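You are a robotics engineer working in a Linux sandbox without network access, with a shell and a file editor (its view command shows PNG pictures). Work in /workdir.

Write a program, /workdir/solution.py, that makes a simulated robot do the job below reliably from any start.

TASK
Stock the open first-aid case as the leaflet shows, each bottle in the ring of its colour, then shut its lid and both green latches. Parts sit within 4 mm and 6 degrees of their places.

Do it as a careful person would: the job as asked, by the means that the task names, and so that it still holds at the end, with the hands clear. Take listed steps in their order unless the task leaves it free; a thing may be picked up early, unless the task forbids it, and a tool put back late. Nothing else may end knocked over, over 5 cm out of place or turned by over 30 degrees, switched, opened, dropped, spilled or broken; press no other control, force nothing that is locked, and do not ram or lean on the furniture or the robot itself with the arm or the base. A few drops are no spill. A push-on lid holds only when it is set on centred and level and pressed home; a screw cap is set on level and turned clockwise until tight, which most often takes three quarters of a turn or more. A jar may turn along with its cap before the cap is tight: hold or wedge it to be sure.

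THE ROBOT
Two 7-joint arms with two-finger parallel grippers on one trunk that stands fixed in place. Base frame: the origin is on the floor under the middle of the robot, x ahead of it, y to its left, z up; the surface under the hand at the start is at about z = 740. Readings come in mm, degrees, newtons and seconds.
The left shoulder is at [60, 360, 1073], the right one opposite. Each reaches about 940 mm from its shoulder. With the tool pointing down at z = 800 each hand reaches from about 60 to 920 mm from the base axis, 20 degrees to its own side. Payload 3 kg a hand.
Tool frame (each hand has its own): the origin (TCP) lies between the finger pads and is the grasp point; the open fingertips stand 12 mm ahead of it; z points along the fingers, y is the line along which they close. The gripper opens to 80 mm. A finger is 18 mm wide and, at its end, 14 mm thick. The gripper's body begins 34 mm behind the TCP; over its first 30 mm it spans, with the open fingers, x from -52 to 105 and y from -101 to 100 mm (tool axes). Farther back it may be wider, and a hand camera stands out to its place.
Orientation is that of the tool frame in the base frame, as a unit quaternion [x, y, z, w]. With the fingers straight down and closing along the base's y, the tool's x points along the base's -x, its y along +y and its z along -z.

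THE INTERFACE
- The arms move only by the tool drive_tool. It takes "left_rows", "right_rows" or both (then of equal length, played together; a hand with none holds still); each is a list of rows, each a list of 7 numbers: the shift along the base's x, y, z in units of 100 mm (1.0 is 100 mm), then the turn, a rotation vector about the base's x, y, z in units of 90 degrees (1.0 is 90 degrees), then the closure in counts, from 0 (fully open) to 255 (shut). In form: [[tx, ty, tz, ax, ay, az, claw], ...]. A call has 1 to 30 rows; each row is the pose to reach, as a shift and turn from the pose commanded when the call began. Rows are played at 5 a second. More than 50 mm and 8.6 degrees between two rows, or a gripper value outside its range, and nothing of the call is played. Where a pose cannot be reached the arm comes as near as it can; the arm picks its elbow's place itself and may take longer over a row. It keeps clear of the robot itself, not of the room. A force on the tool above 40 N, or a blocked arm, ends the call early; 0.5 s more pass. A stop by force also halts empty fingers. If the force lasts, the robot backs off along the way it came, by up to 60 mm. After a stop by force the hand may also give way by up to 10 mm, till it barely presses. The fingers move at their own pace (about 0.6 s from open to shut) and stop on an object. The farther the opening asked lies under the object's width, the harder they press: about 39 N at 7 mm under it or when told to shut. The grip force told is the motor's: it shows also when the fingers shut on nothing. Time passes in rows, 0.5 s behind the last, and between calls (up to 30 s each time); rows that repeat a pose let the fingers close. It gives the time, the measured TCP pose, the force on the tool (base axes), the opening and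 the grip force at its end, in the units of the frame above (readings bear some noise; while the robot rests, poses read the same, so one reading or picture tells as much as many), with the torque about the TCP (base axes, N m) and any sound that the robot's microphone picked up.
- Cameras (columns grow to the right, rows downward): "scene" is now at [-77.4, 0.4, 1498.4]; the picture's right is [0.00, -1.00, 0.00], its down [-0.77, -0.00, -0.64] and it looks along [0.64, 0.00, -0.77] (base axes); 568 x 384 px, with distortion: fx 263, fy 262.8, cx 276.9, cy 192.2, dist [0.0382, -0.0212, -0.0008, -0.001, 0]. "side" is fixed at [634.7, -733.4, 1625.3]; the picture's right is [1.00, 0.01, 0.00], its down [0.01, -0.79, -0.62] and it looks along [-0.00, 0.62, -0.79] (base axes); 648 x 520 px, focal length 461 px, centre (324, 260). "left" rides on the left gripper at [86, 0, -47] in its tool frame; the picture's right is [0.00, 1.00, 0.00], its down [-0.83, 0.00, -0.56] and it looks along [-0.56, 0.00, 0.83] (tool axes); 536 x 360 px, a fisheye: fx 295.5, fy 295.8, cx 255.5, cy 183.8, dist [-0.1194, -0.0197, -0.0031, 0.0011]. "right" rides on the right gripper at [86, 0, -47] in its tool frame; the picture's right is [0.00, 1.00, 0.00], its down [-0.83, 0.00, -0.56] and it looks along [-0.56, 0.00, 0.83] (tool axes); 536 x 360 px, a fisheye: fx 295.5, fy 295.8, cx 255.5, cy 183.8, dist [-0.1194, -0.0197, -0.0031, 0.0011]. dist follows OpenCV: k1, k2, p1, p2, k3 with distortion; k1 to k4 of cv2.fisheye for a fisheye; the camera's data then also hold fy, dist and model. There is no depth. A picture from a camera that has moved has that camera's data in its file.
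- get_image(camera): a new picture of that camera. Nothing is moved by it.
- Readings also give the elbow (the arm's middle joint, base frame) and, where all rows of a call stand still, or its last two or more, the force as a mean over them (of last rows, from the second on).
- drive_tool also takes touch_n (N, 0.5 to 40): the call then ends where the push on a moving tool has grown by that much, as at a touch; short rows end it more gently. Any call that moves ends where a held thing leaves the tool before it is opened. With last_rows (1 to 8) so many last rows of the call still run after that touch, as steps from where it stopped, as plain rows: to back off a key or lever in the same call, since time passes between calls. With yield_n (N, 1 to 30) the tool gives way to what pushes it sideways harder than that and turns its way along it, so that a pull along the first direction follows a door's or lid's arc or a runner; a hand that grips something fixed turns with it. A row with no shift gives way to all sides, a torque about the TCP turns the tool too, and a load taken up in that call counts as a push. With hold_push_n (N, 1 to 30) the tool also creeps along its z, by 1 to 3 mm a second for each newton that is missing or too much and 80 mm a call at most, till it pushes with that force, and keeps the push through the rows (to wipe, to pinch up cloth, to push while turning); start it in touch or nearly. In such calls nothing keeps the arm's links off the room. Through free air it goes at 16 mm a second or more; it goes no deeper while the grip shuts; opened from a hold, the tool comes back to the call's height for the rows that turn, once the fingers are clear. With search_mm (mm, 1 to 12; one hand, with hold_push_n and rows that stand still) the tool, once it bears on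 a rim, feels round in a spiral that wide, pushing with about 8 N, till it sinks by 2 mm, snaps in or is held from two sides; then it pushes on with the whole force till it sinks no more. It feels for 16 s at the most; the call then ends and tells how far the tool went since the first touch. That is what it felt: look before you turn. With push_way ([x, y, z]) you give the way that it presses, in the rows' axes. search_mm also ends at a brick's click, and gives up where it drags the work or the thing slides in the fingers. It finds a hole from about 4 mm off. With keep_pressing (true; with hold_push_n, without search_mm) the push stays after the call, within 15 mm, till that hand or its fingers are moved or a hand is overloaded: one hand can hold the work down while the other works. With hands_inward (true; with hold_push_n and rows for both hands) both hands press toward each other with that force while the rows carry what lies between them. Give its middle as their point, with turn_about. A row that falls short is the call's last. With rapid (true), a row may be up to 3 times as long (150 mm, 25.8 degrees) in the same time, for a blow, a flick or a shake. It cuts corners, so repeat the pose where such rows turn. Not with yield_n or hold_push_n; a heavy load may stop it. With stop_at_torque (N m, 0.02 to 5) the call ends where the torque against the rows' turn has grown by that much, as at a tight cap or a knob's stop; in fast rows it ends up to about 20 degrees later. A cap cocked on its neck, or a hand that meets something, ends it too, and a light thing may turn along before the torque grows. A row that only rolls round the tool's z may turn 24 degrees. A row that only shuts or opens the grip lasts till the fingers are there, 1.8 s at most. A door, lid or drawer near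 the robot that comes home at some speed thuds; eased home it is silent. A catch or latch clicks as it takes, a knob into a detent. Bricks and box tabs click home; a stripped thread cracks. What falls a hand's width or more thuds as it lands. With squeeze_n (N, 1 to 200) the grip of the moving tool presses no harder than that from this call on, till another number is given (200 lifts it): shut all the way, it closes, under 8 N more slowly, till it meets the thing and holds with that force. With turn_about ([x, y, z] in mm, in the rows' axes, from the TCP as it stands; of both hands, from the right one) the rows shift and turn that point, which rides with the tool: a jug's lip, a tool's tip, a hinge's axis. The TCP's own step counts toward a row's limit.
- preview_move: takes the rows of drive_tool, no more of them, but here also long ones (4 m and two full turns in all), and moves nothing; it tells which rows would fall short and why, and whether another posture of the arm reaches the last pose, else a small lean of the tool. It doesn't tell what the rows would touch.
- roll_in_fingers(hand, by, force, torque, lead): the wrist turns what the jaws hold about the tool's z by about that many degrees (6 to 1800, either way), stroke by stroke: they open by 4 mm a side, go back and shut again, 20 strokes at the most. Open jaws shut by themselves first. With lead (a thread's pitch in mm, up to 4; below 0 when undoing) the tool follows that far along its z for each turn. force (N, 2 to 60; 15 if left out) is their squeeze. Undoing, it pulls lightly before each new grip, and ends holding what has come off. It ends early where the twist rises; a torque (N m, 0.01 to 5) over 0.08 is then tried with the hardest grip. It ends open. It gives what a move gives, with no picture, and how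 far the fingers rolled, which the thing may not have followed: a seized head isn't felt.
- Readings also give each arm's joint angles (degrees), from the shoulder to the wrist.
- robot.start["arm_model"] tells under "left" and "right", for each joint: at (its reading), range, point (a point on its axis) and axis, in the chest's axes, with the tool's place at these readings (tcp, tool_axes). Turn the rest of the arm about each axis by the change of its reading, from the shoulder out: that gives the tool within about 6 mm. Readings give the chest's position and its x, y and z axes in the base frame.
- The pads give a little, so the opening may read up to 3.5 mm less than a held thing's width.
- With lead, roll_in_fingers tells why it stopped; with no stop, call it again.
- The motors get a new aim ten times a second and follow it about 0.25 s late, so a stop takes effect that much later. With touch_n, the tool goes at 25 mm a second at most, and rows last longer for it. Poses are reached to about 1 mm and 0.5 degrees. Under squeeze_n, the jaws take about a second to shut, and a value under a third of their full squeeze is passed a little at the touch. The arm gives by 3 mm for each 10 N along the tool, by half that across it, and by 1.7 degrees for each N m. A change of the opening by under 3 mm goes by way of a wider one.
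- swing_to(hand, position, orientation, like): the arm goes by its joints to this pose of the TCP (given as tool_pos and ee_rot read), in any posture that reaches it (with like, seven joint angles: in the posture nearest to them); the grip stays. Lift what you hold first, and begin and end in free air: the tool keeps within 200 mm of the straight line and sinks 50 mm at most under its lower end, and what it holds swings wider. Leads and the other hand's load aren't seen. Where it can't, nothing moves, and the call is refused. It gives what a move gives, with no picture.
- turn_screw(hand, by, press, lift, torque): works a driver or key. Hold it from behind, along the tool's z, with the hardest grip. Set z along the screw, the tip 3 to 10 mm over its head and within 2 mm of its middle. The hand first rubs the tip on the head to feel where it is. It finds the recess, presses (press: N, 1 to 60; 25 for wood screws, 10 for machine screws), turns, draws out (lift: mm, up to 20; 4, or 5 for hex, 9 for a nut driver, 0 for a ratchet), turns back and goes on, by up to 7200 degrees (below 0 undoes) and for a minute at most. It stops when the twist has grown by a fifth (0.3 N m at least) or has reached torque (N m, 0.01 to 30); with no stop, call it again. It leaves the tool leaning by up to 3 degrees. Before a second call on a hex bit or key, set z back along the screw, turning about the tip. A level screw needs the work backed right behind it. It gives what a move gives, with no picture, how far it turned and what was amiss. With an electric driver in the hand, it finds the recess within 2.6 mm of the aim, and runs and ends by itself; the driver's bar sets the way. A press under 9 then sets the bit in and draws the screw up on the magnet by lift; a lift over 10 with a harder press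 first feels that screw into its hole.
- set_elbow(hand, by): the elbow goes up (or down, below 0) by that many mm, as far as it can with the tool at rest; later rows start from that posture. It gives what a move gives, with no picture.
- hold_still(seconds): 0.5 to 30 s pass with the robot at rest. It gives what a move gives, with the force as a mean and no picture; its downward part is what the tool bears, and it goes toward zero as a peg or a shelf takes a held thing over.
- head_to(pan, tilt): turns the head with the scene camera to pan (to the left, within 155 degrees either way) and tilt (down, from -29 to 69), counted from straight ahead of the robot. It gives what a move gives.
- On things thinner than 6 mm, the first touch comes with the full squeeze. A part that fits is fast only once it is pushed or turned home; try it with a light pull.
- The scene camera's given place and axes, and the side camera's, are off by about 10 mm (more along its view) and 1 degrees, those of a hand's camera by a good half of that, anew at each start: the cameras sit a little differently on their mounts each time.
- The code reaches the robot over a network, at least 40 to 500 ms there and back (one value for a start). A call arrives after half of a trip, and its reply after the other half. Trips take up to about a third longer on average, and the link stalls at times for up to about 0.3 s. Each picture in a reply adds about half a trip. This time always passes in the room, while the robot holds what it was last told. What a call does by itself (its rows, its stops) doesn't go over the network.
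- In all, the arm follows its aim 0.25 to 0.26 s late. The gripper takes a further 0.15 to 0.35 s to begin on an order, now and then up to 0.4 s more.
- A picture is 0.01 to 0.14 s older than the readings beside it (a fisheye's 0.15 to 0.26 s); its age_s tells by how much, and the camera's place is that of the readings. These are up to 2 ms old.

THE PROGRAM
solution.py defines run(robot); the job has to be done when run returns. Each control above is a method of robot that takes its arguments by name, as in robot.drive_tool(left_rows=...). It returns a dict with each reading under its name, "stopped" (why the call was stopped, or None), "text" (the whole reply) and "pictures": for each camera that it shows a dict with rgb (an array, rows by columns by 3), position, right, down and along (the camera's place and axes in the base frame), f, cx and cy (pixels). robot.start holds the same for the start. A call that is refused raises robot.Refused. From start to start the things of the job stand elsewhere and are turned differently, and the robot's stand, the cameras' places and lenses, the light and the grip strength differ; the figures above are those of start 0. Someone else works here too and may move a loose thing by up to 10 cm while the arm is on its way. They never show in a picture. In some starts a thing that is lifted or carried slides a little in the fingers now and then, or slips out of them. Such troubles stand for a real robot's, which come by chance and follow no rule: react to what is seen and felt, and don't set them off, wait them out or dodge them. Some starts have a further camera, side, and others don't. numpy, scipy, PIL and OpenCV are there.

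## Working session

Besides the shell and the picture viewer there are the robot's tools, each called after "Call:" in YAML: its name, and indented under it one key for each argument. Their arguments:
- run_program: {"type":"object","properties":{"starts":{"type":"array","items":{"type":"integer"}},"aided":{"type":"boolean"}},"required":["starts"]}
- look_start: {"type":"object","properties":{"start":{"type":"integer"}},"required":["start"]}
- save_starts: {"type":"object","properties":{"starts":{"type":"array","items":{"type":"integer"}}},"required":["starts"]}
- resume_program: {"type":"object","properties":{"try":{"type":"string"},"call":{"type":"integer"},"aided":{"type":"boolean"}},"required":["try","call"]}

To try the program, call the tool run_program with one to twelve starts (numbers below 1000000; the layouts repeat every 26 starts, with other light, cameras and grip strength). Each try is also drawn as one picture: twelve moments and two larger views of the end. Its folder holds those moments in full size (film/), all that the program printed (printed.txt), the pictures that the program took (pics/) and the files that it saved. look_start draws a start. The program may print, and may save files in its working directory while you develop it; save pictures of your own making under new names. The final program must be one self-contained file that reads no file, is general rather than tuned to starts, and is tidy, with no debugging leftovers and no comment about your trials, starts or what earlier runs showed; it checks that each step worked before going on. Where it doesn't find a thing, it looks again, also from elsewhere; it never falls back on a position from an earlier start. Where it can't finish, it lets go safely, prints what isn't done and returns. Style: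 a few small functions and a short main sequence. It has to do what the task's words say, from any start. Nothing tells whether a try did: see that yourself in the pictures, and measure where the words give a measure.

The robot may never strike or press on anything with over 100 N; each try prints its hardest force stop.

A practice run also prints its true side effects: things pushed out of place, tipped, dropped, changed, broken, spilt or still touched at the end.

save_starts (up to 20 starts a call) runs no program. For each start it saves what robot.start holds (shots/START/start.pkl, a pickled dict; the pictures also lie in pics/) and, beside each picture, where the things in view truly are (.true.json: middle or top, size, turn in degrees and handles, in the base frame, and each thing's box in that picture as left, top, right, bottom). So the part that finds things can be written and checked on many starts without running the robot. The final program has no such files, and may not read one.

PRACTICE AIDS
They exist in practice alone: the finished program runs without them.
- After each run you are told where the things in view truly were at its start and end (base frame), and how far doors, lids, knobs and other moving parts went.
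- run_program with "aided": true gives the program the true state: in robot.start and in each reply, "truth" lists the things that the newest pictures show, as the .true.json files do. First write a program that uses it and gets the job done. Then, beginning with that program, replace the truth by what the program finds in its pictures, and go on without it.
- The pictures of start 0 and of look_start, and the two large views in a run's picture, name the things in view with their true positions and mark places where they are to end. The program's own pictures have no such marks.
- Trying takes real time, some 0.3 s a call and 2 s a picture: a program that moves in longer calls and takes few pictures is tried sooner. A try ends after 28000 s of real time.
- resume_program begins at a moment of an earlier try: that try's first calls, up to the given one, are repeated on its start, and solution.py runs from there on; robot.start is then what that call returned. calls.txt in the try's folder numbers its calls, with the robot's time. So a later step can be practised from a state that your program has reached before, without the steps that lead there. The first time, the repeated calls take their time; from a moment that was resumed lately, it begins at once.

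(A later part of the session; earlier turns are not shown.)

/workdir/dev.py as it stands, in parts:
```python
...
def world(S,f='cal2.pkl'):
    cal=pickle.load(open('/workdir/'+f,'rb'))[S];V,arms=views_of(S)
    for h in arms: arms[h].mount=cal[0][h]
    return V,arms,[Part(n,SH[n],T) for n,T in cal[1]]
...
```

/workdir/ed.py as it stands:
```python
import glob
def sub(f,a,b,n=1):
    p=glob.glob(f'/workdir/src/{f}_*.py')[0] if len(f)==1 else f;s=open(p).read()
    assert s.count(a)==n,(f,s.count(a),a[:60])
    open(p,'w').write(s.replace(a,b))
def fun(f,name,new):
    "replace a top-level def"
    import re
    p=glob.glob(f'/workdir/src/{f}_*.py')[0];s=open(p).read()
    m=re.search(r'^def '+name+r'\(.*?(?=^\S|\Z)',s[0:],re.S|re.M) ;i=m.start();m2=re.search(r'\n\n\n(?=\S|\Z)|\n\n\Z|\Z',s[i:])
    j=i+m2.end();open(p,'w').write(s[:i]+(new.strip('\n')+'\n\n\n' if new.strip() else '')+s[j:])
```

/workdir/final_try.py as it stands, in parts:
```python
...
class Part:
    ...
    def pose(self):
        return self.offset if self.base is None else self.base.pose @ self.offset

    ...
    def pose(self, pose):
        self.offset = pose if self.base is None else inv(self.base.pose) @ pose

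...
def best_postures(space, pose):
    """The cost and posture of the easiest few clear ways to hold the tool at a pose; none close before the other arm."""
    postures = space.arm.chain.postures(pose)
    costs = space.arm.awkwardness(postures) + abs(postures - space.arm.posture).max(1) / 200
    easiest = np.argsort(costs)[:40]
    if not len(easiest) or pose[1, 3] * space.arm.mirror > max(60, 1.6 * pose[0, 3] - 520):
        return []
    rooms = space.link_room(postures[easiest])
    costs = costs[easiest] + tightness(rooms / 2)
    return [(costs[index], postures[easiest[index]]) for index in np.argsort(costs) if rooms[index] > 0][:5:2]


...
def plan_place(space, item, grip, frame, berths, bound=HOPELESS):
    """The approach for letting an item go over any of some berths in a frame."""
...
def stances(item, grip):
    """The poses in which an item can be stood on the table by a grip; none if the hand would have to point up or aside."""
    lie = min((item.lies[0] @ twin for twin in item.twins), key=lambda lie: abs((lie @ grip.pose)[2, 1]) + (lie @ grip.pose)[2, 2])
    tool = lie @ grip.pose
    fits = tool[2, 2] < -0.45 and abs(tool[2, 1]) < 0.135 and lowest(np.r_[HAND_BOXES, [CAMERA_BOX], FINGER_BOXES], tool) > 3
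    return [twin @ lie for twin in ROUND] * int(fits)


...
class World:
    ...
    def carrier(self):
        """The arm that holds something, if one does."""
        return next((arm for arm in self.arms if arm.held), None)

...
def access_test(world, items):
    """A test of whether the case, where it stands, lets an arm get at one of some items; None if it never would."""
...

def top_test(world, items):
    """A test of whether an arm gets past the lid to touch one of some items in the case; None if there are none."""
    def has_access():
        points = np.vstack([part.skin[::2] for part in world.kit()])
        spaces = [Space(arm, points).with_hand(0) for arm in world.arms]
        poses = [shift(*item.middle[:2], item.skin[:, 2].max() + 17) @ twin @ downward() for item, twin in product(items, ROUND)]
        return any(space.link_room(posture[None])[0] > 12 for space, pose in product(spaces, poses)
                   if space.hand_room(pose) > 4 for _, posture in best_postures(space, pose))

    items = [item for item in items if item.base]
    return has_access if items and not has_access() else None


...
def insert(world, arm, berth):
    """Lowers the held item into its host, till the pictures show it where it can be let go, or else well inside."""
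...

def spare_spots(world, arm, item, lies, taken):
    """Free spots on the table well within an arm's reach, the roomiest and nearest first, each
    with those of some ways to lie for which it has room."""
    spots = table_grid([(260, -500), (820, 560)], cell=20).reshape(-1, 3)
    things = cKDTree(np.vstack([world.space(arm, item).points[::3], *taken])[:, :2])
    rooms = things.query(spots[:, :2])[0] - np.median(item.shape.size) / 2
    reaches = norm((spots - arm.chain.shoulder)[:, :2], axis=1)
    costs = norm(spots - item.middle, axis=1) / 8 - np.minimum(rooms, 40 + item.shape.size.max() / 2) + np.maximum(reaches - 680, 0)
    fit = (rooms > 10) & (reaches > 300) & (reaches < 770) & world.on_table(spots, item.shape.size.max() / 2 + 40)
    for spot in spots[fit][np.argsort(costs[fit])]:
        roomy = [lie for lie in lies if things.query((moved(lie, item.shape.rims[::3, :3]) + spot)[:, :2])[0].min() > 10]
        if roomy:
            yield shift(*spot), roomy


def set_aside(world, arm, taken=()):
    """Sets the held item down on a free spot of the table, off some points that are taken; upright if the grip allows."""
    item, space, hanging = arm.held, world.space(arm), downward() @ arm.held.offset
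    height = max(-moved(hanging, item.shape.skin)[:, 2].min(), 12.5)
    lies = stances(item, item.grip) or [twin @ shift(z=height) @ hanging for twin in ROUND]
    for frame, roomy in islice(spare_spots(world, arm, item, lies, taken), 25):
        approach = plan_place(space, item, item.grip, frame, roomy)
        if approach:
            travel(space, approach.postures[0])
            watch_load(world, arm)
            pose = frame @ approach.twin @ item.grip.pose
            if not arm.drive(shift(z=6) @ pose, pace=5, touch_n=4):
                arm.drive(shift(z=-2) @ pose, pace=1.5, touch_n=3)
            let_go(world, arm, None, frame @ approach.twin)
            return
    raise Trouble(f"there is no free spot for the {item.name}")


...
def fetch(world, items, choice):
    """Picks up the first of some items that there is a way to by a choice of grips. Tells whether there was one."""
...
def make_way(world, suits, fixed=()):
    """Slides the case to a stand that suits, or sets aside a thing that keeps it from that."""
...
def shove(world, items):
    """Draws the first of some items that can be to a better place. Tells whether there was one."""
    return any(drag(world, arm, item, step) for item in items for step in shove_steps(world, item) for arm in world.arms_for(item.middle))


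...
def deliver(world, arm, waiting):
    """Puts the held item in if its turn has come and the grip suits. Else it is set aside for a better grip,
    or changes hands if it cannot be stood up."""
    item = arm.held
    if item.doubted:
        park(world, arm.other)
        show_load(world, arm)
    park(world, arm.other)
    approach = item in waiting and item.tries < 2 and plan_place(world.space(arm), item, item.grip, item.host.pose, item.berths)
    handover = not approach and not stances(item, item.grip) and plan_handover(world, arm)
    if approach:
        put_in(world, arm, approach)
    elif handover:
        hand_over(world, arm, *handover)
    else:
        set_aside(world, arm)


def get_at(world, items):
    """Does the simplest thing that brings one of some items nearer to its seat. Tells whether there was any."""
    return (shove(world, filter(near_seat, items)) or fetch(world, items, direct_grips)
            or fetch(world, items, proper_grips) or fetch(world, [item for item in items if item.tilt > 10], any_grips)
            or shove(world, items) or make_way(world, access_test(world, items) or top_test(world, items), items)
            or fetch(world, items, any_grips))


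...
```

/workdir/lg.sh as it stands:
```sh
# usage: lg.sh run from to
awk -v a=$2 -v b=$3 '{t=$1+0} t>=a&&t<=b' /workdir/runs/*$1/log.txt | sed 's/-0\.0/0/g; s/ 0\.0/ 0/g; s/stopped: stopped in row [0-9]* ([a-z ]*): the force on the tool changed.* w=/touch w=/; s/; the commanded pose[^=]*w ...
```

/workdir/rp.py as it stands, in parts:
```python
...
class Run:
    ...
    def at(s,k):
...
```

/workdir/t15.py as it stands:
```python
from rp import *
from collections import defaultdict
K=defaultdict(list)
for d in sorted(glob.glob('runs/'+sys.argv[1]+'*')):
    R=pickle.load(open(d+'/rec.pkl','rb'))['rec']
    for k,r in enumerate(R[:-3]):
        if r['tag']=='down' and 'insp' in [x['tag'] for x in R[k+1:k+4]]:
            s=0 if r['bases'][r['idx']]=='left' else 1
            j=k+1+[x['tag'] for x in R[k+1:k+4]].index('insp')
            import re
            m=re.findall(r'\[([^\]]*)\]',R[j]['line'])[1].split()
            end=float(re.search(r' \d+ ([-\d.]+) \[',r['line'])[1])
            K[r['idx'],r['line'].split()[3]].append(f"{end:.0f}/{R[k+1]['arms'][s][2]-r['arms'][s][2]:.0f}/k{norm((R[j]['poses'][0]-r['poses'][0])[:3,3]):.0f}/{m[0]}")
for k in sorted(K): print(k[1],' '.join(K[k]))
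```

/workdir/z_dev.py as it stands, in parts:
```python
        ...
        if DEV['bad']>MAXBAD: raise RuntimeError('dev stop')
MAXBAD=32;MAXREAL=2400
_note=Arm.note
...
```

Call:
run_program:
  starts: [82,90,87,80,81,83,84,85,86,88,89,91]

```text
start 82: the program ran to its end; ended at 1927 s after 1010 calls; force stops 0; side effects: none; picture: runs/035_start82/film.png
truly, at the start (base frame, mm): first-aid case middle [629.0, 44.0, 780.0], turned 84.0 degrees; low divider middle [703.0, 298.0, 767.0], turned -81.0 degrees; tall divider middle [752.0, 306.0, 780.0], turned -81.0 degrees; chest syrup carton middle [630.0, 566.0, 760.0], turned 102.0 degrees; blue wipes pack middle [727.0, 443.0, 754.0], turned 108.0 degrees; spirit bottle middle [883.0, -384.0, 798.0], turned 156.0 degrees; lotion bottle middle [711.0, -332.0, 789.0], turned 4.0 degrees; saline bottle middle [875.0, -306.0, 788.0], turned -58.0 degrees; iodine bottle middle [807.0, -306.0, 784.0], turned -46.0 degrees; bottle carrier middle [887.0, -97.0, 784.0], turned 15.0 degrees; sleeved gauze bandage middle [499.0, -186.0, 754.0], turned 174.0 degrees; sleeved gauze bandage middle [591.0, -189.0, 754.0], turned -180.0 degrees; pink strapping roll middle [769.0, -150.0, 752.0], turned 134.0 degrees; pink strapping roll middle [632.0, -396.0, 752.0], turned -172.0 degrees; blue strapping roll middle [547.0, -350.0, 752.0], turned -150.0 degrees; blue strapping roll middle [738.0, -253.0, 752.0], turned 162.0 degrees
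truly, at the end (base frame, mm): first-aid case middle [593.0, 78.0, 780.0], turned 65.0 degrees; low divider middle [573.0, 30.0, 765.0], turned 155.0 degrees; tall divider middle [609.0, 108.0, 778.0], turned 155.0 degrees; chest syrup carton middle [555.0, -6.0, 764.0], turned -115.0 degrees; blue wipes pack middle [591.0, 70.0, 758.0], turned 65.0 degrees; spirit bottle middle [575.0, 158.0, 806.0], turned -35.0 degrees; lotion bottle middle [685.0, 150.0, 797.0], turned 54.0 degrees; saline bottle middle [620.0, 189.0, 796.0], turned 96.0 degrees; iodine bottle middle [642.0, 118.0, 792.0], turned 18.0 degrees; bottle carrier middle [631.0, 154.0, 788.0], turned 63.0 degrees; sleeved gauze bandage middle [548.0, -23.0, 806.0], turned 65.0 degrees; sleeved gauze bandage middle [564.0, 14.0, 806.0], turned 65.0 degrees; pink strapping roll middle [639.0, 55.0, 804.0], turned 79.0 degrees; pink strapping roll middle [638.0, 56.0, 829.0], turned -107.0 degrees; blue strapping roll middle [549.0, 98.0, 829.0], turned 169.0 degrees; blue strapping roll middle [548.0, 97.0, 804.0], turned 152.0 degrees
The case is stocked and latched.
END 1927 real 2447 cpu 270 open: []

start 90: the program ran to its end; ended at 1503 s after 851 calls; force stops 0; side effects: none; picture: runs/035_start90/film.png
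truly, at the start (base frame, mm): first-aid case middle [400.0, -52.0, 780.0], turned 7.0 degrees; low divider middle [698.0, 100.0, 767.0], turned -102.0 degrees; tall divider middle [746.0, 90.0, 780.0], turned -102.0 degrees; chest syrup carton middle [484.0, 363.0, 760.0], turned -73.0 degrees; blue wipes pack middle [652.0, 442.0, 754.0], turned -100.0 degrees; spirit bottle middle [905.0, -405.0, 798.0], turned -159.0 degrees; lotion bottle middle [664.0, -430.0, 789.0], turned -168.0 degrees; saline bottle middle [580.0, -180.0, 788.0], turned 177.0 degrees; iodine bottle middle [761.0, -430.0, 784.0], turned 175.0 degrees; bottle carrier middle [770.0, -151.0, 784.0], turned 81.0 degrees; sleeved gauze bandage middle [437.0, -253.0, 754.0], turned -167.0 degrees; sleeved gauze bandage middle [503.0, -333.0, 754.0], turned 180.0 degrees; pink strapping roll middle [376.0, -429.0, 752.0], turned -94.0 degrees; pink strapping roll middle [610.0, -312.0, 752.0], turned -99.0 degrees; blue strapping roll middle [635.0, -40.0, 752.0], turned 169.0 degrees; blue strapping roll middle [673.0, -266.0, 752.0], turned 122.0 degrees
truly, at the end (base frame, mm): first-aid case middle [399.0, -53.0, 780.0], turned 7.0 degrees; low divider middle [348.0, -61.0, 765.0], turned 97.0 degrees; tall divider middle [433.0, -52.0, 778.0], turned 97.0 degrees; chest syrup carton middle [305.0, -66.0, 764.0], turned -174.0 degrees; blue wipes pack middle [390.0, -57.0, 758.0], turned -170.0 degrees; spirit bottle middle [457.0, 4.0, 806.0], turned -32.0 degrees; lotion bottle middle [510.0, -93.0, 797.0], turned -161.0 degrees; saline bottle middle [507.0, -16.0, 796.0], turned -132.0 degrees; iodine bottle middle [460.0, -73.0, 792.0], turned -134.0 degrees; bottle carrier middle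 [484.0, -45.0, 788.0], turned 6.0 degrees; sleeved gauze bandage middle [331.0, -64.0, 806.0], turned 7.0 degrees; sleeved gauze bandage middle [291.0, -68.0, 806.0], turned -173.0 degrees; pink strapping roll middle [405.0, -105.0, 804.0], turned 4.0 degrees; pink strapping roll middle [405.0, -105.0, 829.0], turned -107.0 degrees; blue strapping roll middle [393.0, -6.0, 804.0], turned 145.0 degrees; blue strapping roll middle [394.0, -6.0, 829.0], turned 158.0 degrees
The case is stocked and latched.
END 1503 real 2127 cpu 215 open: []

start 87: the program ran to its end; ended at 1734 s after 974 calls; force stops 0; side effects: none; picture: runs/035_start87/film.png
truly, at the start (base frame, mm): first-aid case middle [640.0, -7.0, 780.0], turned 178.0 degrees; low divider middle [786.0, 219.0, 767.0], turned -109.0 degrees; tall divider middle [833.0, 202.0, 780.0], turned -109.0 degrees; chest syrup carton middle [559.0, 464.0, 760.0], turned 17.0 degrees; blue wipes pack middle [767.0, 488.0, 754.0], turned 155.0 degrees; spirit bottle middle [504.0, -382.0, 798.0], turned -72.0 degrees; lotion bottle middle [824.0, -245.0, 789.0], turned 6.0 degrees; saline bottle middle [732.0, -306.0, 788.0], turned -25.0 degrees; iodine bottle middle [669.0, -436.0, 784.0], turned -50.0 degrees; bottle carrier middle [940.0, -175.0, 784.0], turned -159.0 degrees; sleeved gauze bandage middle [569.0, -213.0, 754.0], turned 177.0 degrees; sleeved gauze bandage middle [659.0, -234.0, 754.0], turned -170.0 degrees; pink strapping roll middle [741.0, -218.0, 752.0], turned -179.0 degrees; pink strapping roll middle [403.0, -411.0, 752.0], turned 99.0 degrees; blue strapping roll middle [454.0, -137.0, 752.0], turned -179.0 degrees; blue strapping roll middle [600.0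, -490.0, 752.0], turned 133.0 degrees
truly, at the end (base frame, mm): first-aid case middle [441.0, 153.0, 780.0], turned 179.0 degrees; low divider middle [492.0, 154.0, 765.0], turned 89.0 degrees; tall divider middle [407.0, 156.0, 778.0], turned -91.0 degrees; chest syrup carton middle [536.0, 153.0, 764.0], turned -1.0 degrees; blue wipes pack middle [450.0, 154.0, 758.0], turned -1.0 degrees; spirit bottle middle [374.0, 105.0, 806.0], turned -58.0 degrees; lotion bottle middle [333.0, 207.0, 797.0], turned 50.0 degrees; saline bottle middle [327.0, 130.0, 796.0], turned 64.0 degrees; iodine bottle middle [381.0, 181.0, 792.0], turned -21.0 degrees; bottle carrier middle [354.0, 156.0, 788.0], turned 179.0 degrees; sleeved gauze bandage middle [511.0, 153.0, 806.0], turned 179.0 degrees; sleeved gauze bandage middle [550.0, 154.0, 806.0], turned 179.0 degrees; pink strapping roll middle [720.0, -220.0, 752.0], turned -180.0 degrees; pink strapping roll middle [442.0, 205.0, 804.0], turned 97.0 degrees; blue strapping roll middle [440.0, 106.0, 804.0], turned 15.0 degrees; blue strapping roll middle [441.0, 106.0, 829.0], turned 57.0 degrees
832s #167 ! the tray is not where it was
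ile "solution.py", line 1176, in way_out
    room = min(room, (loaded if index else space).room(path[1:]))
  File "solution.py", line 576, in room
    room = min(room, self.hand_room(pose))
  File "solution.py", line 556, in hand_room
    near = moved(inv(pose), self.points[(abs(self.points - moved(pose, (10, 0, -60))) < 160).all(1)])
  File "solution.py", line 2612, in late
    def late(*a): raise TimeoutError('dev time')
TimeoutError: dev time

END 1734 real 2400 cpu 309 open: ['pink roll']

start 80: the program ran to its end; ended at 2131 s after 1122 calls; force stops 0; side effects: none; picture: runs/035_start80/film.png
truly, at the start (base frame, mm): first-aid case middle [527.0, 71.0, 780.0], turned 172.0 degrees; low divider middle [811.0, 394.0, 767.0], turned -97.0 degrees; tall divider middle [861.0, 388.0, 780.0], turned -97.0 degrees; chest syrup carton middle [669.0, 571.0, 760.0], turned -127.0 degrees; blue wipes pack middle [822.0, 568.0, 754.0], turned 148.0 degrees; spirit bottle middle [742.0, -251.0, 798.0], turned -44.0 degrees; lotion bottle middle [754.0, -162.0, 789.0], turned -12.0 degrees; saline bottle middle [704.0, -396.0, 788.0], turned 117.0 degrees; iodine bottle middle [895.0, -353.0, 784.0], turned -174.0 degrees; bottle carrier middle [885.0, 39.0, 784.0], turned 179.0 degrees; sleeved gauze bandage middle [620.0, -152.0, 754.0], turned 179.0 degrees; sleeved gauze bandage middle [671.0, -145.0, 754.0], turned 180.0 degrees; pink strapping roll middle [657.0, -266.0, 752.0], turned 90.0 degrees; pink strapping roll middle [662.0, -334.0, 752.0], turned 158.0 degrees; blue strapping roll middle [422.0, -263.0, 752.0], turned 46.0 degrees; blue strapping roll middle [777.0, 70.0, 752.0], turned 33.0 degrees
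truly, at the end (base frame, mm): first-aid case middle [524.0, 70.0, 780.0], turned 172.0 degrees; low divider middle [576.0, 65.0, 765.0], turned -98.0 degrees; tall divider middle [491.0, 77.0, 778.0], turned 82.0 degrees; chest syrup carton middle [619.0, 58.0, 764.0], turned 172.0 degrees; blue wipes pack middle [534.0, 71.0, 758.0], turned 172.0 degrees; spirit bottle middle [455.0, 31.0, 806.0], turned 142.0 degrees; lotion bottle middle [429.0, 137.0, 797.0], turned 9.0 degrees; saline bottle middle [412.0, 62.0, 796.0], turned -132.0 degrees; iodine bottle middle [472.0, 105.0, 792.0], turned -2.0 degrees; bottle carrier middle [442.0, 84.0, 788.0], turned 171.0 degrees; sleeved gauze bandage middle [591.0, 62.0, 806.0], turned -8.0 degrees; sleeved gauze bandage middle [632.0, 57.0, 806.0], turned 172.0 degrees; pink strapping roll middle [531.0, 122.0, 829.0], turned 97.0 degrees; pink strapping roll middle [531.0, 123.0, 804.0], turned 159.0 degrees; blue strapping roll middle [517.0, 23.0, 829.0], turned 113.0 degrees; blue strapping roll middle [517.0, 24.0, 804.0], turned -80.0 degrees
142s #5 ! a swing was stopped: stopped (left hand): the held thing left the tool; the commanded pos
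1543s #261 ! the pink roll is not where it was
The case is stocked and latched.
END 2131 real 2557 cpu 226 open: []

start 81: the program ran to its end; ended at 1598 s after 912 calls; force stops 0; side effects: none; picture: runs/035_start81/film.png
truly, at the start (base frame, mm): first-aid case middle [444.0, -5.0, 780.0], turned -138.0 degrees; low divider middle [705.0, 234.0, 767.0], turned -122.0 degrees; tall divider middle [747.0, 208.0, 780.0], turned -122.0 degrees; chest syrup carton middle [558.0, 455.0, 760.0], turned -146.0 degrees; blue wipes pack middle [735.0, 489.0, 754.0], turned -78.0 degrees; spirit bottle middle [725.0, -300.0, 798.0], turned 123.0 degrees; lotion bottle middle [633.0, -402.0, 789.0], turned 108.0 degrees; saline bottle middle [845.0, -323.0, 788.0], turned 144.0 degrees; iodine bottle middle [526.0, -476.0, 784.0], turned -52.0 degrees; bottle carrier middle [871.0, -133.0, 784.0], turned 47.0 degrees; sleeved gauze bandage middle [506.0, -245.0, 754.0], turned 180.0 degrees; sleeved gauze bandage middle [657.0, -194.0, 754.0], turned 179.0 degrees; pink strapping roll middle [404.0, -363.0, 752.0], turned -87.0 degrees; pink strapping roll middle [575.0, -282.0, 752.0], turned -174.0 degrees; blue strapping roll middle [860.0, -460.0, 752.0], turned 49.0 degrees; blue strapping roll middle [737.0, -68.0, 752.0], turned 166.0 degrees
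truly, at the end (base frame, mm): first-aid case middle [447.0, -6.0, 780.0], turned -137.0 degrees; low divider middle [484.0, 31.0, 765.0], turned 133.0 degrees; tall divider middle [421.0, -28.0, 778.0], turned 133.0 degrees; chest syrup carton middle [516.0, 61.0, 764.0], turned -137.0 degrees; blue wipes pack middle [453.0, 3.0, 758.0], turned -137.0 degrees; spirit bottle middle [432.0, -86.0, 806.0], turned 1.0 degrees; lotion bottle middle [333.0, -39.0, 797.0], turned -150.0 degrees; saline bottle middle [380.0, -99.0, 796.0], turned 52.0 degrees; iodine bottle middle [385.0, -25.0, 792.0], turned 20.0 degrees; bottle carrier middle [382.0, -62.0, 788.0], turned -138.0 degrees; sleeved gauze bandage middle [526.0, 70.0, 806.0], turned -137.0 degrees; sleeved gauze bandage middle [496.0, 43.0, 806.0], turned 43.0 degrees; pink strapping roll middle [413.0, 33.0, 829.0], turned -74.0 degrees; pink strapping roll middle [412.0, 34.0, 804.0], turned -162.0 degrees; blue strapping roll middle [480.0, -39.0, 804.0], turned 16.0 degrees; blue strapping roll middle [480.0, -39.0, 829.0], turned -61.0 degrees
The case is stocked and latched.
END 1598 real 2191 cpu 216 open: []

start 83: the program ran to its end; ended at 1517 s after 865 calls; force stops 0; side effects: none; picture: runs/035_start83/film.png
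truly, at the start (base frame, mm): first-aid case middle [554.0, -73.0, 780.0], turned 4.0 degrees; low divider middle [716.0, 201.0, 767.0], turned -113.0 degrees; tall divider middle [762.0, 181.0, 780.0], turned -113.0 degrees; chest syrup carton middle [602.0, 422.0, 760.0], turned -7.0 degrees; blue wipes pack middle [728.0, 408.0, 754.0], turned 132.0 degrees; spirit bottle middle [531.0, -472.0, 798.0], turned 96.0 degrees; lotion bottle middle [725.0, -531.0, 789.0], turned 24.0 degrees; saline bottle middle [858.0, -224.0, 788.0], turned 3.0 degrees; iodine bottle middle [941.0, -283.0, 784.0], turned -1.0 degrees; bottle carrier middle [829.0, -90.0, 784.0], turned -24.0 degrees; sleeved gauze bandage middle [399.0, -260.0, 754.0], turned 146.0 degrees; sleeved gauze bandage middle [563.0, -289.0, 754.0], turned -173.0 degrees; pink strapping roll middle [312.0, -289.0, 752.0], turned -151.0 degrees; pink strapping roll middle [426.0, -363.0, 752.0], turned -10.0 degrees; blue strapping roll middle [422.0, -520.0, 752.0], turned -142.0 degrees; blue strapping roll middle [612.0, -481.0, 752.0], turned -147.0 degrees
truly, at the end (base frame, mm): first-aid case middle [555.0, -75.0, 780.0], turned 4.0 degrees; low divider middle [503.0, -81.0, 765.0], turned -86.0 degrees; tall divider middle [589.0, -75.0, 778.0], turned -86.0 degrees; chest syrup carton middle [460.0, -83.0, 764.0], turned -176.0 degrees; blue wipes pack middle [546.0, -78.0, 758.0], turned 5.0 degrees; spirit bottle middle [614.0, -22.0, 806.0], turned -170.0 degrees; lotion bottle middle [664.0, -120.0, 797.0], turned 73.0 degrees; saline bottle middle [663.0, -43.0, 796.0], turned 22.0 degrees; iodine bottle middle [614.0, -98.0, 792.0], turned 18.0 degrees; bottle carrier middle [639.0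, -70.0, 788.0], turned 4.0 degrees; sleeved gauze bandage middle [446.0, -85.0, 806.0], turned -176.0 degrees; sleeved gauze bandage middle [485.0, -82.0, 806.0], turned 4.0 degrees; pink strapping roll middle [558.0, -126.0, 804.0], turned -146.0 degrees; pink strapping roll middle [557.0, -125.0, 829.0], turned 54.0 degrees; blue strapping roll middle [550.0, -26.0, 804.0], turned -63.0 degrees; blue strapping roll middle [551.0, -26.0, 829.0], turned -82.0 degrees
The case is stocked and latched.
END 1517 real 2062 cpu 175 open: []

start 84: the program ran to its end; ended at 2289 s after 1137 calls; force stops 0; side effects: none; picture: runs/035_start84/film.png
truly, at the start (base frame, mm): first-aid case middle [479.0, -48.0, 780.0], turned 172.0 degrees; low divider middle [725.0, 296.0, 767.0], turned -101.0 degrees; tall divider middle [774.0, 287.0, 780.0], turned -101.0 degrees; chest syrup carton middle [498.0, 418.0, 760.0], turned -100.0 degrees; blue wipes pack middle [681.0, 485.0, 754.0], turned -39.0 degrees; spirit bottle middle [798.0, -383.0, 798.0], turned -88.0 degrees; lotion bottle middle [743.0, -272.0, 789.0], turned -85.0 degrees; saline bottle middle [899.0, -338.0, 788.0], turned -166.0 degrees; iodine bottle middle [697.0, -453.0, 784.0], turned 165.0 degrees; bottle carrier middle [785.0, -49.0, 784.0], turned 166.0 degrees; sleeved gauze bandage middle [494.0, -237.0, 754.0], turned 167.0 degrees; sleeved gauze bandage middle [616.0, -289.0, 754.0], turned 174.0 degrees; pink strapping roll middle [617.0, -418.0, 752.0], turned -158.0 degrees; pink strapping roll middle [418.0, -426.0, 752.0], turned -170.0 degrees; blue strapping roll middle [384.0, -198.0, 752.0], turned -157.0 degrees; blue strapping roll middle [396.0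, -268.0, 752.0], turned -89.0 degrees
truly, at the end (base frame, mm): first-aid case middle [481.0, 72.0, 780.0], turned 173.0 degrees; low divider middle [534.0, 67.0, 765.0], turned -97.0 degrees; tall divider middle [448.0, 78.0, 778.0], turned -97.0 degrees; chest syrup carton middle [575.0, 62.0, 764.0], turned 172.0 degrees; blue wipes pack middle [492.0, 73.0, 758.0], turned 173.0 degrees; spirit bottle middle [411.0, 31.0, 806.0], turned 9.0 degrees; lotion bottle middle [381.0, 138.0, 797.0], turned 62.0 degrees; saline bottle middle [366.0, 63.0, 796.0], turned 36.0 degrees; iodine bottle middle [426.0, 107.0, 792.0], turned 172.0 degrees; bottle carrier middle [396.0, 85.0, 788.0], turned 172.0 degrees; sleeved gauze bandage middle [591.0, 59.0, 806.0], turned 173.0 degrees; sleeved gauze bandage middle [552.0, 66.0, 806.0], turned 173.0 degrees; pink strapping roll middle [490.0, 125.0, 829.0], turned -102.0 degrees; pink strapping roll middle [489.0, 125.0, 804.0], turned -147.0 degrees; blue strapping roll middle [476.0, 26.0, 829.0], turned 14.0 degrees; blue strapping roll middle [477.0, 26.0, 804.0], turned 53.0 degrees
861s #149 ! a swing was stopped: stopped (right hand): the held thing left the tool; the commanded 
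1147s #192 ! there is no clear way for the arm
1660s #285 ! the pink roll is not where it was
The case is stocked and latched.
END 2289 real 2740 cpu 310 open: []

start 85: the program ran to its end; ended at 1382 s after 702 calls; force stops 0; side effects: none; picture: runs/035_start85/film.png
truly, at the start (base frame, mm): first-aid case middle [414.0, 41.0, 780.0], turned -179.0 degrees; low divider middle [753.0, 274.0, 767.0], turned -93.0 degrees; tall divider middle [803.0, 271.0, 780.0], turned -93.0 degrees; chest syrup carton middle [581.0, 481.0, 760.0], turned 110.0 degrees; blue wipes pack middle [782.0, 469.0, 754.0], turned 171.0 degrees; spirit bottle middle [451.0, -251.0, 798.0], turned 85.0 degrees; lotion bottle middle [897.0, -449.0, 789.0], turned 143.0 degrees; saline bottle middle [703.0, -501.0, 788.0], turned 82.0 degrees; iodine bottle middle [615.0, -413.0, 784.0], turned 132.0 degrees; bottle carrier middle [851.0, -23.0, 784.0], turned -176.0 degrees; sleeved gauze bandage middle [560.0, -167.0, 754.0], turned -177.0 degrees; sleeved gauze bandage middle [729.0, -267.0, 754.0], turned -156.0 degrees; pink strapping roll middle [768.0, -440.0, 752.0], turned 171.0 degrees; pink strapping roll middle [438.0, -436.0, 752.0], turned 72.0 degrees; blue strapping roll middle [567.0, -345.0, 752.0], turned 172.0 degrees; blue strapping roll middle [938.0, -341.0, 752.0], turned 141.0 degrees
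truly, at the end (base frame, mm): first-aid case middle [415.0, 39.0, 780.0], turned -178.0 degrees; low divider middle [468.0, 42.0, 765.0], turned 92.0 degrees; tall divider middle [382.0, 39.0, 778.0], turned -88.0 degrees; chest syrup carton middle [510.0, 44.0, 764.0], turned 2.0 degrees; blue wipes pack middle [424.0, 42.0, 758.0], turned 2.0 degrees; spirit bottle middle [352.0, -14.0, 806.0], turned -78.0 degrees; lotion bottle middle [897.0, -449.0, 789.0], turned 143.0 degrees; saline bottle middle [303.0, 10.0, 796.0], turned 69.0 degrees; iodine bottle middle [620.0, -459.0, 784.0], turned 131.0 degrees; bottle carrier middle [329.0, 37.0, 788.0], turned -178.0 degrees; sleeved gauze bandage middle [560.0, -167.0, 754.0], turned -177.0 degrees; sleeved gauze bandage middle [729.0, -267.0, 754.0], turned -156.0 degrees; pink strapping roll middle [768.0, -440.0, 752.0], turned 171.0 degrees; pink strapping roll middle [438.0, -436.0, 752.0], turned 72.0 degrees; blue strapping roll middle [567.0, -345.0, 752.0], turned 172.0 degrees; blue strapping roll middle [938.0, -341.0, 752.0], turned 141.0 degrees
Not done: placing the iodine bottle, placing the lotion bottle, placing the tray, placing the gauze bandage, placing the gauze bandage, placing the blue roll, placing the pink roll, placing the blue roll, placing the pink roll, placing the beige roll, shutting the lid, shutting the left latch, shutting the right latch
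END 1382 real 1974 cpu 299 open: ['iodine bottle', 'lotion bottle', 'tray']

start 86: the program ran to its end; ended at 1418 s after 752 calls; force stops 0; side effects: none; picture: runs/035_start86/film.png
truly, at the start (base frame, mm): first-aid case middle [467.0, 133.0, 780.0], turned 82.0 degrees; low divider middle [718.0, 321.0, 767.0], turned -114.0 degrees; tall divider middle [764.0, 301.0, 780.0], turned -114.0 degrees; chest syrup carton middle [584.0, 563.0, 760.0], turned 1.0 degrees; blue wipes pack middle [726.0, 528.0, 754.0], turned 100.0 degrees; spirit bottle middle [443.0, -342.0, 798.0], turned 34.0 degrees; lotion bottle middle [719.0, -256.0, 789.0], turned -25.0 degrees; saline bottle middle [768.0, -3.0, 788.0], turned 51.0 degrees; iodine bottle middle [862.0, -316.0, 784.0], turned -82.0 degrees; bottle carrier middle [768.0, -135.0, 784.0], turned -90.0 degrees; sleeved gauze bandage middle [628.0, -31.0, 754.0], turned -171.0 degrees; sleeved gauze bandage middle [494.0, -116.0, 754.0], turned 146.0 degrees; pink strapping roll middle [620.0, -145.0, 752.0], turned 44.0 degrees; pink strapping roll middle [527.0, -219.0, 752.0], turned -135.0 degrees; blue strapping roll middle [643.0, -266.0, 752.0], turned -44.0 degrees; blue strapping roll middle [267.0, -111.0, 752.0], turned -23.0 degrees
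truly, at the end (base frame, mm): first-aid case middle [468.0, 134.0, 780.0], turned 83.0 degrees; low divider middle [463.0, 83.0, 765.0], turned 173.0 degrees; tall divider middle [475.0, 167.0, 778.0], turned -7.0 degrees; chest syrup carton middle [457.0, 39.0, 764.0], turned 83.0 degrees; blue wipes pack middle [469.0, 125.0, 758.0], turned 83.0 degrees; spirit bottle middle [438.0, -340.0, 798.0], turned 95.0 degrees; lotion bottle middle [535.0, 233.0, 797.0], turned -18.0 degrees; saline bottle middle [460.0, 248.0, 796.0], turned -103.0 degrees; iodine bottle middle [504.0, 188.0, 792.0], turned -29.0 degrees; bottle carrier middle [482.0, 218.0, 788.0], turned 83.0 degrees; sleeved gauze bandage middle [628.0, -31.0, 754.0], turned -171.0 degrees; sleeved gauze bandage middle [494.0, -116.0, 754.0], turned 146.0 degrees; pink strapping roll middle [620.0, -145.0, 752.0], turned 44.0 degrees; pink strapping roll middle [527.0, -219.0, 752.0], turned -135.0 degrees; blue strapping roll middle [643.0, -266.0, 752.0], turned -44.0 degrees; blue strapping roll middle [267.0, -111.0, 752.0], turned -23.0 degrees
136s #5 ! a move was stopped: stopped in row 8 (left hand): the held thing left the tool; the comma
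714s #123 ! a move was stopped: stopped in row 2 (left hand): the held thing left the tool; the com
Not done: placing the spirit bottle, placing the tray, placing the gauze bandage, placing the gauze bandage, placing the blue roll, placing the pink roll, placing the blue roll, placing the pink roll, placing the beige roll, shutting the lid, shutting the left latch, shutting the right latch
END 1418 real 1979 cpu 245 open: ['spirit bottle', 'tray', 'gauze bandage']

start 88: the program ran to its end; ended at 1536 s after 891 calls; force stops 0; side effects: none; picture: runs/035_start88/film.png
truly, at the start (base frame, mm): first-aid case middle [594.0, 27.0, 780.0], turned -3.0 degrees; low divider middle [762.0, 289.0, 767.0], turned -72.0 degrees; tall divider middle [810.0, 304.0, 780.0], turned -72.0 degrees; chest syrup carton middle [578.0, 460.0, 760.0], turned -129.0 degrees; blue wipes pack middle [746.0, 464.0, 754.0], turned -11.0 degrees; spirit bottle middle [462.0, -463.0, 798.0], turned 127.0 degrees; lotion bottle middle [748.0, -338.0, 789.0], turned 133.0 degrees; saline bottle middle [378.0, -238.0, 788.0], turned 96.0 degrees; iodine bottle middle [647.0, -350.0, 784.0], turned 13.0 degrees; bottle carrier middle [891.0, -141.0, 784.0], turned 72.0 degrees; sleeved gauze bandage middle [509.0, -242.0, 754.0], turned -168.0 degrees; sleeved gauze bandage middle [702.0, -217.0, 754.0], turned 149.0 degrees; pink strapping roll middle [485.0, -109.0, 752.0], turned -80.0 degrees; pink strapping roll middle [597.0, -480.0, 752.0], turned 157.0 degrees; blue strapping roll middle [594.0, -160.0, 752.0], turned 139.0 degrees; blue strapping roll middle [515.0, -347.0, 752.0], turned 149.0 degrees
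truly, at the end (base frame, mm): first-aid case middle [592.0, 22.0, 780.0], turned -3.0 degrees; low divider middle [540.0, 23.0, 765.0], turned -93.0 degrees; tall divider middle [625.0, 17.0, 778.0], turned -93.0 degrees; chest syrup carton middle [497.0, 24.0, 764.0], turned 177.0 degrees; blue wipes pack middle [581.0, 20.0, 758.0], turned -3.0 degrees; spirit bottle middle [659.0, 66.0, 806.0], turned -160.0 degrees; lotion bottle middle [697.0, -38.0, 797.0], turned 174.0 degrees; saline bottle middle [705.0, 39.0, 796.0], turned -27.0 degrees; iodine bottle middle [650.0, -10.0, 792.0], turned -20.0 degrees; bottle carrier middle [678.0, 15.0, 788.0], turned -3.0 degrees; sleeved gauze bandage middle [484.0, 26.0, 806.0], turned 177.0 degrees; sleeved gauze bandage middle [523.0, 24.0, 806.0], turned -3.0 degrees; pink strapping roll middle [590.0, -29.0, 829.0], turned -84.0 degrees; pink strapping roll middle [589.0, -29.0, 804.0], turned -176.0 degrees; blue strapping roll middle [594.0, 71.0, 829.0], turned 166.0 degrees; blue strapping roll middle [595.0, 71.0, 804.0], turned -169.0 degrees
876s #175 ! the gauze bandage is not where it was
The case is stocked and latched.
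END 1536 real 2128 cpu 200 open: []

start 89: the program ran to its end; ended at 1699 s after 945 calls; force stops 0; side effects: none; picture: runs/035_start89/film.png
truly, at the start (base frame, mm): first-aid case middle [593.0, 45.0, 780.0], turned -100.0 degrees; low divider middle [694.0, 320.0, 767.0], turned -70.0 degrees; tall divider middle [741.0, 337.0, 780.0], turned -70.0 degrees; chest syrup carton middle [406.0, 477.0, 760.0], turned 1.0 degrees; blue wipes pack middle [688.0, 504.0, 754.0], turned -30.0 degrees; spirit bottle middle [624.0, -148.0, 798.0], turned -89.0 degrees; lotion bottle middle [580.0, -385.0, 789.0], turned -103.0 degrees; saline bottle middle [693.0, -212.0, 788.0], turned -86.0 degrees; iodine bottle middle [919.0, -225.0, 784.0], turned -33.0 degrees; bottle carrier middle [849.0, -106.0, 784.0], turned -72.0 degrees; sleeved gauze bandage middle [503.0, -225.0, 754.0], turned 164.0 degrees; sleeved gauze bandage middle [571.0, -195.0, 754.0], turned 180.0 degrees; pink strapping roll middle [355.0, -276.0, 752.0], turned -173.0 degrees; pink strapping roll middle [809.0, -326.0, 752.0], turned 139.0 degrees; blue strapping roll middle [740.0, -310.0, 752.0], turned -144.0 degrees; blue strapping roll middle [432.0, -94.0, 752.0], turned -53.0 degrees
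truly, at the end (base frame, mm): first-aid case middle [590.0, 43.0, 780.0], turned -60.0 degrees; low divider middle [562.0, 87.0, 765.0], turned 30.0 degrees; tall divider middle [606.0, 12.0, 778.0], turned -150.0 degrees; chest syrup carton middle [541.0, 125.0, 764.0], turned -60.0 degrees; blue wipes pack middle [585.0, 49.0, 758.0], turned -60.0 degrees; spirit bottle middle [665.0, 12.0, 806.0], turned 106.0 degrees; lotion bottle middle [598.0, -77.0, 797.0], turned -44.0 degrees; saline bottle middle [666.0, -43.0, 796.0], turned -8.0 degrees; iodine bottle middle [596.0, -23.0, 792.0], turned 71.0 degrees; bottle carrier middle [631.0, -33.0, 788.0], turned -60.0 degrees; sleeved gauze bandage middle [554.0, 103.0, 806.0], turned -60.0 degrees; sleeved gauze bandage middle [533.0, 137.0, 806.0], turned -60.0 degrees; pink strapping roll middle [545.0, 17.0, 829.0], turned -37.0 degrees; pink strapping roll middle [545.0, 17.0, 804.0], turned -146.0 degrees; blue strapping roll middle [631.0, 67.0, 829.0], turned -129.0 degrees; blue strapping roll middle [631.0, 67.0, 804.0], turned -23.0 degrees
1038s #197 ! a swing was stopped: stopped (right hand): the held thing left the tool; the commanded
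The case is stocked and latched.
END 1699 real 2218 cpu 206 open: []

start 91: the program ran to its end; ended at 1151 s after 656 calls; force stops 0; side effects: none; picture: runs/035_start91/film.png
truly, at the start (base frame, mm): first-aid case middle [417.0, -21.0, 780.0], turned 160.0 degrees; low divider middle [667.0, 240.0, 767.0], turned -95.0 degrees; tall divider middle [717.0, 236.0, 780.0], turned -95.0 degrees; chest syrup carton middle [562.0, 432.0, 760.0], turned -53.0 degrees; blue wipes pack middle [733.0, 447.0, 754.0], turned 163.0 degrees; spirit bottle middle [837.0, -521.0, 798.0], turned -41.0 degrees; lotion bottle middle [651.0, -493.0, 789.0], turned 13.0 degrees; saline bottle middle [695.0, -312.0, 788.0], turned -24.0 degrees; iodine bottle middle [381.0, -353.0, 784.0], turned 180.0 degrees; bottle carrier middle [731.0, -43.0, 784.0], turned -89.0 degrees; sleeved gauze bandage middle [523.0, -287.0, 754.0], turned -179.0 degrees; sleeved gauze bandage middle [604.0, -330.0, 754.0], turned -156.0 degrees; pink strapping roll middle [422.0, -225.0, 752.0], turned 51.0 degrees; pink strapping roll middle [761.0, -272.0, 752.0], turned -85.0 degrees; blue strapping roll middle [661.0, -230.0, 752.0], turned 173.0 degrees; blue strapping roll middle [763.0, -539.0, 752.0], turned 7.0 degrees
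truly, at the end (base frame, mm): first-aid case middle [418.0, -21.0, 780.0], turned 160.0 degrees; low divider middle [467.0, -36.0, 765.0], turned 70.0 degrees; tall divider middle [386.0, -8.0, 778.0], turned -110.0 degrees; chest syrup carton middle [507.0, -51.0, 764.0], turned 161.0 degrees; blue wipes pack middle [427.0, -22.0, 758.0], turned -19.0 degrees; spirit bottle middle [340.0, -46.0, 806.0], turned 134.0 degrees; lotion bottle middle [641.0, -501.0, 789.0], turned -17.0 degrees; saline bottle middle [304.0, -5.0, 796.0], turned 31.0 degrees; iodine bottle middle [371.0, 25.0, 792.0], turned -170.0 degrees; bottle carrier middle [338.0, 10.0, 788.0], turned 159.0 degrees; sleeved gauze bandage middle [523.0, -287.0, 754.0], turned -179.0 degrees; sleeved gauze bandage middle [604.0, -330.0, 754.0], turned -156.0 degrees; pink strapping roll middle [422.0, -225.0, 752.0], turned 51.0 degrees; pink strapping roll middle [761.0, -272.0, 752.0], turned -85.0 degrees; blue strapping roll middle [661.0, -230.0, 752.0], turned 173.0 degrees; blue strapping roll middle [763.0, -539.0, 752.0], turned 7.0 degrees
991s #180 ! a swing was stopped: stopped (right hand): the held thing left the tool; the commanded 
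Not done: placing the lotion bottle, placing the tray, placing the gauze bandage, placing the gauze bandage, placing the blue roll, placing the pink roll, placing the blue roll, placing the pink roll, placing the beige roll, shutting the lid, shutting the left latch, shutting the right latch
END 1151 real 1670 cpu 197 open: ['lotion bottle', 'tray', 'gauze bandage']
```

```bash
cd /workdir; sed -i 's/MAXREAL=2400/MAXREAL=5000/' z_dev.py; python ev.py 035 0 9999 420; sh lg.sh 035_start91 640 1200 130 | grep -v -E " spot | load " | head -50
```

```text
035_start80 !left#5 #6low:t90.12 +tal any mee +low +syr +wip +bot +iod +sal +lot +spi +tra +gau*2 +blu !not where it was #262pin:t0.45 +pin +blu +pin +bei
035_start81 +low +tal +syr +wip +bot +iod +sal +lot +spi +tra +gau*2 +blu +pin +blu +pin +bei
035_start82 +tal +low +wip way dra*3 +syr dra +bot +iod*2 +sal +lot +spi +tra +gau*2 +blu +pin +blu +pin +bei
035_start83 +low +tal +syr +wip +bot +iod +sal +lot +spi +tra +gau*2 +blu ref*4 +pin +blu +pin +bei
035_start84 +low +tal +syr +wip +bot +iod*2 +sal !left#149 #150lot:t90.56 +spi any mee +lot !way for the arm +tra +gau*2 +pin ref*3 +blu !not where it was #286pin:LOST.39 +pin +bei way +blu
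035_start85 +low +tal +syr +wip +bot +sal +spi proper*13
035_start86 !left#5 #6low:t0.85 +low +tal +syr +wip +bot +iod +lot !left#123 #124sal:t0.72 +sal proper*13
035_start87 +low +tal +syr +wip way +bot +iod +sal +lot +spi !not where it was #168tra:t0.82 +tra +gau*2 +pin way +blu*2 +bei proper*8
035_start88 +low +tal +syr +wip +bot +iod +sal +lot +spi ref*2 +tra !not where it was #176gau:t0.94 +gau*2 +blu +pin +blu +pin +bei
035_start89 +low +tal +syr +wip way +bot +iod*2 +sal +lot +spi +tra !left#197 #199gau:t0.88 +gau*2 +blu +pin +blu +pin +bei
035_start90 +tal +low +syr +wip +bot +iod +sal +lot +spi +tra +gau*2 +blu +pin +blu +pin +bei
035_start91 +low +tal +syr +wip +bot +iod +sal +spi proper*9 !left#180 #181lot:t0.75 proper*3
654s #131 grip lotion bottle 25.10 [0.1 -0.4 -0.3 0.2 0 -0.1] 220
668s touch w=25.1 at [640.0, -500.2, 829.7]
672s #134 plan lotion bottle right proper 2.10 [0.0 0 90.0]
695s #137 grip lotion bottle 24.70 [0.0 -0.7 0.2 0.2 0.1 0] 227
709s touch w=24.7 at [640.6, -499.5, 830.0]
713s #140 plan lotion bottle right proper 2.10 [0.0 0 90.0]
737s #143 grip lotion bottle 25.10 [0.1 -0.2 -0.3 0.1 0.1 0] 223
752s touch w=25.1 at [640.7, -499.8, 829.8]
756s #146 plan lotion bottle right proper 2.07 [0.0 0 90.0]
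778s #149 grip lotion bottle 24.60 [-0.4 0.4 -0.2 0.1 -0.1 0] 192
792s touch w=24.6 at [640.0, -500.3, 830.0]
796s #152 plan lotion bottle right proper 2.07 [0.0 0 90.0]
818s #155 grip lotion bottle 25.10 [0.1 0 0.2 0.1 -0.1 0] 204
832s touch w=25.1 at [639.7, -500.0, 830.3]
836s #158 plan lotion bottle right proper 2.07 [0.0 0 90.0]
861s #161 grip lotion bottle 24.80 [0.7 0 -0.2 0.1 -0.1 0] 198
875s touch w=24.8 at [639.0, -499.0, 829.7]
879s #164 plan lotion bottle right proper 2.07 [0.0 0 90.0]
902s #167 grip lotion bottle 24.70 [0.5 -0.6 -0.1 0.2 -0.1 0] 193
917s touch w=24.7 at [639.5, -499.6, 830.0]
920s #170 plan lotion bottle right proper 2.07 [0.0 0 90.0]
944s #173 grip lotion bottle 24.90 [-0.1 0.2 0.2 0.1 -0.1 0] 200
958s touch w=24.9 at [640.1, -499.6, 830.3]
962s #176 plan lotion bottle right proper 2.07 [0.0 0 90.0]
986s #179 grip lotion bottle 25.00 [-0.5 -0.4 -0.2 0.2 -0.1 0] 197
991s stopped: stopped (right hand): the held thing left the tool w=0.1 at [639.7, -500.2, 906.3]
991s #180 TROUBLE case a swing was stopped: stopped (right hand): the held thing left the tool; the commanded pose is now the meas
1019s #181 seek lotion bottle False 0.75 [3.0 3.0 24.0] 00 False
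1019s #182 plan lotion bottle right proper 2.14 [0.0 0 90.0]
1044s #185 grip lotion bottle 25.20 [-0.1 -0.3 0 0.3 -0.3 0] 230
1059s touch w=25.2 at [640.3, -499.8, 830.0]
1063s #188 plan lotion bottle right proper 2.07 [0.0 0 90.0]
1085s #191 grip lotion bottle 25.20 [-0.5 0.1 0.3 0.1 -0.3 0.1] 244
1099s touch w=25.2 at [640.4, -500.0, 830.2]
1103s #194 plan lotion bottle right proper 2.07 [0.0 0 90.0]
1126s #197 grip lotion bottle 25.00 [-0.5 -0.2 -0.1 0.1 -0.3 0.1] 242
1142s touch w=25.0 at [640.6, -499.8, 841.3]
```

```bash
cd /workdir && python - <<'E'
from ed import *
sub('i','''def top_test(''','''def can_place(world, arm, item):
    space = world.space(arm, item)
    return any(plan_place(space, item, grip, item.host.pose, item.berths) for grip in item.grips)


def seat_test(world, items):
    """A test of whether an arm gets to the seat of one of some items; None if one already does."""
    def has_access():
        return any(can_place(world, arm, item) for item, arm in product(items, world.arms))

    return has_access if items and not has_access() else None


def top_test(''')
sub('i',"in the case; None if there are none.","in the case; None if one already does.")
sub('k',"""            or fetch(world, items, proper_grips) or fetch(world, [item for item in items if item.tilt > 10], any_grips)
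            or shove(world, items) or make_way(world, access_test(world, items) or top_test(world, items), items)
            or fetch(world, items, any_grips))""",
"""            or make_way(world, seat_test(world, items), items) or fetch(world, items, proper_grips)
            or fetch(world, [item for item in items if item.tilt > 10], any_grips) or shove(world, items)
            or make_way(world, access_test(world, items) or top_test(world, items), items) or fetch(world, items, any_grips))""")
sub('k',"""    else:
        set_aside(world, arm)
""","""    else:
        set_aside(world, arm, for_other=item in waiting and not can_place(world, arm, item))
""")
sub('j','''def spare_spots(world, arm, item, lies, taken):''','''def spare_spots(world, arm, item, lies, taken, for_other):''')
sub('j','''    fit = (rooms > 10)''','''    costs += for_other * np.maximum(norm((spots - arm.other.chain.shoulder)[:, :2], axis=1) - 650, 0)
    fit = (rooms > 10)''')
sub('j','''def set_aside(world, arm, taken=()):
    """Sets the held item down on a free spot of the table, off some points that are taken; upright if the grip allows."""''','''def set_aside(world, arm, taken=(), for_other=False):
    """Sets the held item down on a free spot of the table, upright if the grip allows. The spot is off some points
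    that are taken, and may have to suit the other arm too."""''')
sub('j',"item, lies, taken), 25)","item, lies, taken, for_other), 25)")
E
cat > t16.py <<'E'
from rp import *
import dev;dev.log=lambda *a:None
for n in ('91','85','86','87'):
    R=Run('035_start'+n);k=[i for i,r in enumerate(R.rec) if 'proper' in r['line']][0]
    w,it,V=R.at(k);t=time.time();print(n,it.name,len(it.grips),[(can_place(w,a,it),round(time.time()-t,1)) for a in w.arms])
    k=[i for i,r in enumerate(R.rec) if i>k and r['tag']=='grip'][0];w,it,V=R.at(k);arm=w.carrier()
    print([f[:2,3] for f,_ in islice(spare_spots(w,arm,it,stances(it,it.grip),(),True),3)])
E
python t16.py; python - <<'E'
import sys;sys.path.insert(0,'/workdir')
from ed import *
sub('g',"pose[1, 3] * space.arm.mirror > max(60, 1.6 * pose[0, 3] - 520)","pose[1, 3] * space.arm.mirror > pose[0, 3] - 100")
E
python t16.py | grep -v '^\[arr'; python t15.py 035 | sed -n '3,4p;11,14p'
```

```text
91 lotion bottle 12 [(True, 0.3), (False, 2.3)]
[array([300., 200.]), array([560., 100.]), array([300., 220.])]
85 iodine bottle 12 [(True, 0.3), (False, 2.3)]
[array([ 340., -240.]), array([ 360., -240.]), array([ 340., -220.])]
86 spirit bottle 12 [(True, 0.5), (False, 2.2)]
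[array([ 340., -220.]), array([ 340., -240.]), array([ 360., -220.])]
87 pink roll 12 [(True, 0.4), (False, 3.0)]
[array([ 500., -120.]), array([ 480., -120.]), array([ 460., -140.])]
91 lotion bottle 12 [(True, 0.3), (True, 0.7)]
85 iodine bottle 12 [(True, 0.3), (True, 0.7)]
86 spirit bottle 12 [(True, 0.5), (True, 0.8)]
87 pink roll 12 [(True, 0.4), (True, 0.8)]
syrup 45/15/k0/0.7 44/15/k0/0.8 46/5/k4/4.1 44/15/k0/1.8 44/15/k0/0.7 45/16/k0/0.2 46/5/k0/1.3 45/15/k0/0.3 45/15/k0/1.0 43/16/k0/0.7 45/15/k1/0.5 45/15/k0/0.4
wipes 53/15/k0/0.4 54/15/k0/0.8 53/15/k0/4.4 53/15/k1/0.5 52/4/k0/0.8 48/15/k0/1.1 55/15/k0/0.6 52/15/k0/0.4 53/15/k0/1.3 52/16/k0/1.2 54/4/k0/0.6 53/15/k0/0.6
gauze 9/6/k0/1.1 7/15/k0/0.4 9/15/k0/0.6 11/15/k0/0.7 9/5/k0/0.8 10/5/k0/0.9 25/15/k0/0.2 10/5/k0/1.4 11/5/k0/0.4
gauze 24/15/k0/0.6 27/15/k0/0.4 23/15/k0/0.7 24/15/k0/1.3 25/15/k1/2.6 24/15/k0/0.5 19/15/k0/0.8 25/15/k0/0.4 23/15/k0/0.2
blue 22/15/k0/0.8 18/9/k0/0.4 16/14/k0/1.0 23/15/k0/0.2 18/15/k0/0.5 16/15/k0/0.6 23/15/k0/0.5 22/15/k0/0.7 23/15/k0/0.3
pink 15/15/k0/0.3 14/15/k0/0.3 15/15/k0/0.6 15/15/k0/0.9 16/15/k0/0.3 15/15/k0/0.6 15/15/k0/0.3 15/15/k0/0.2 15/15/k0/0.4
```

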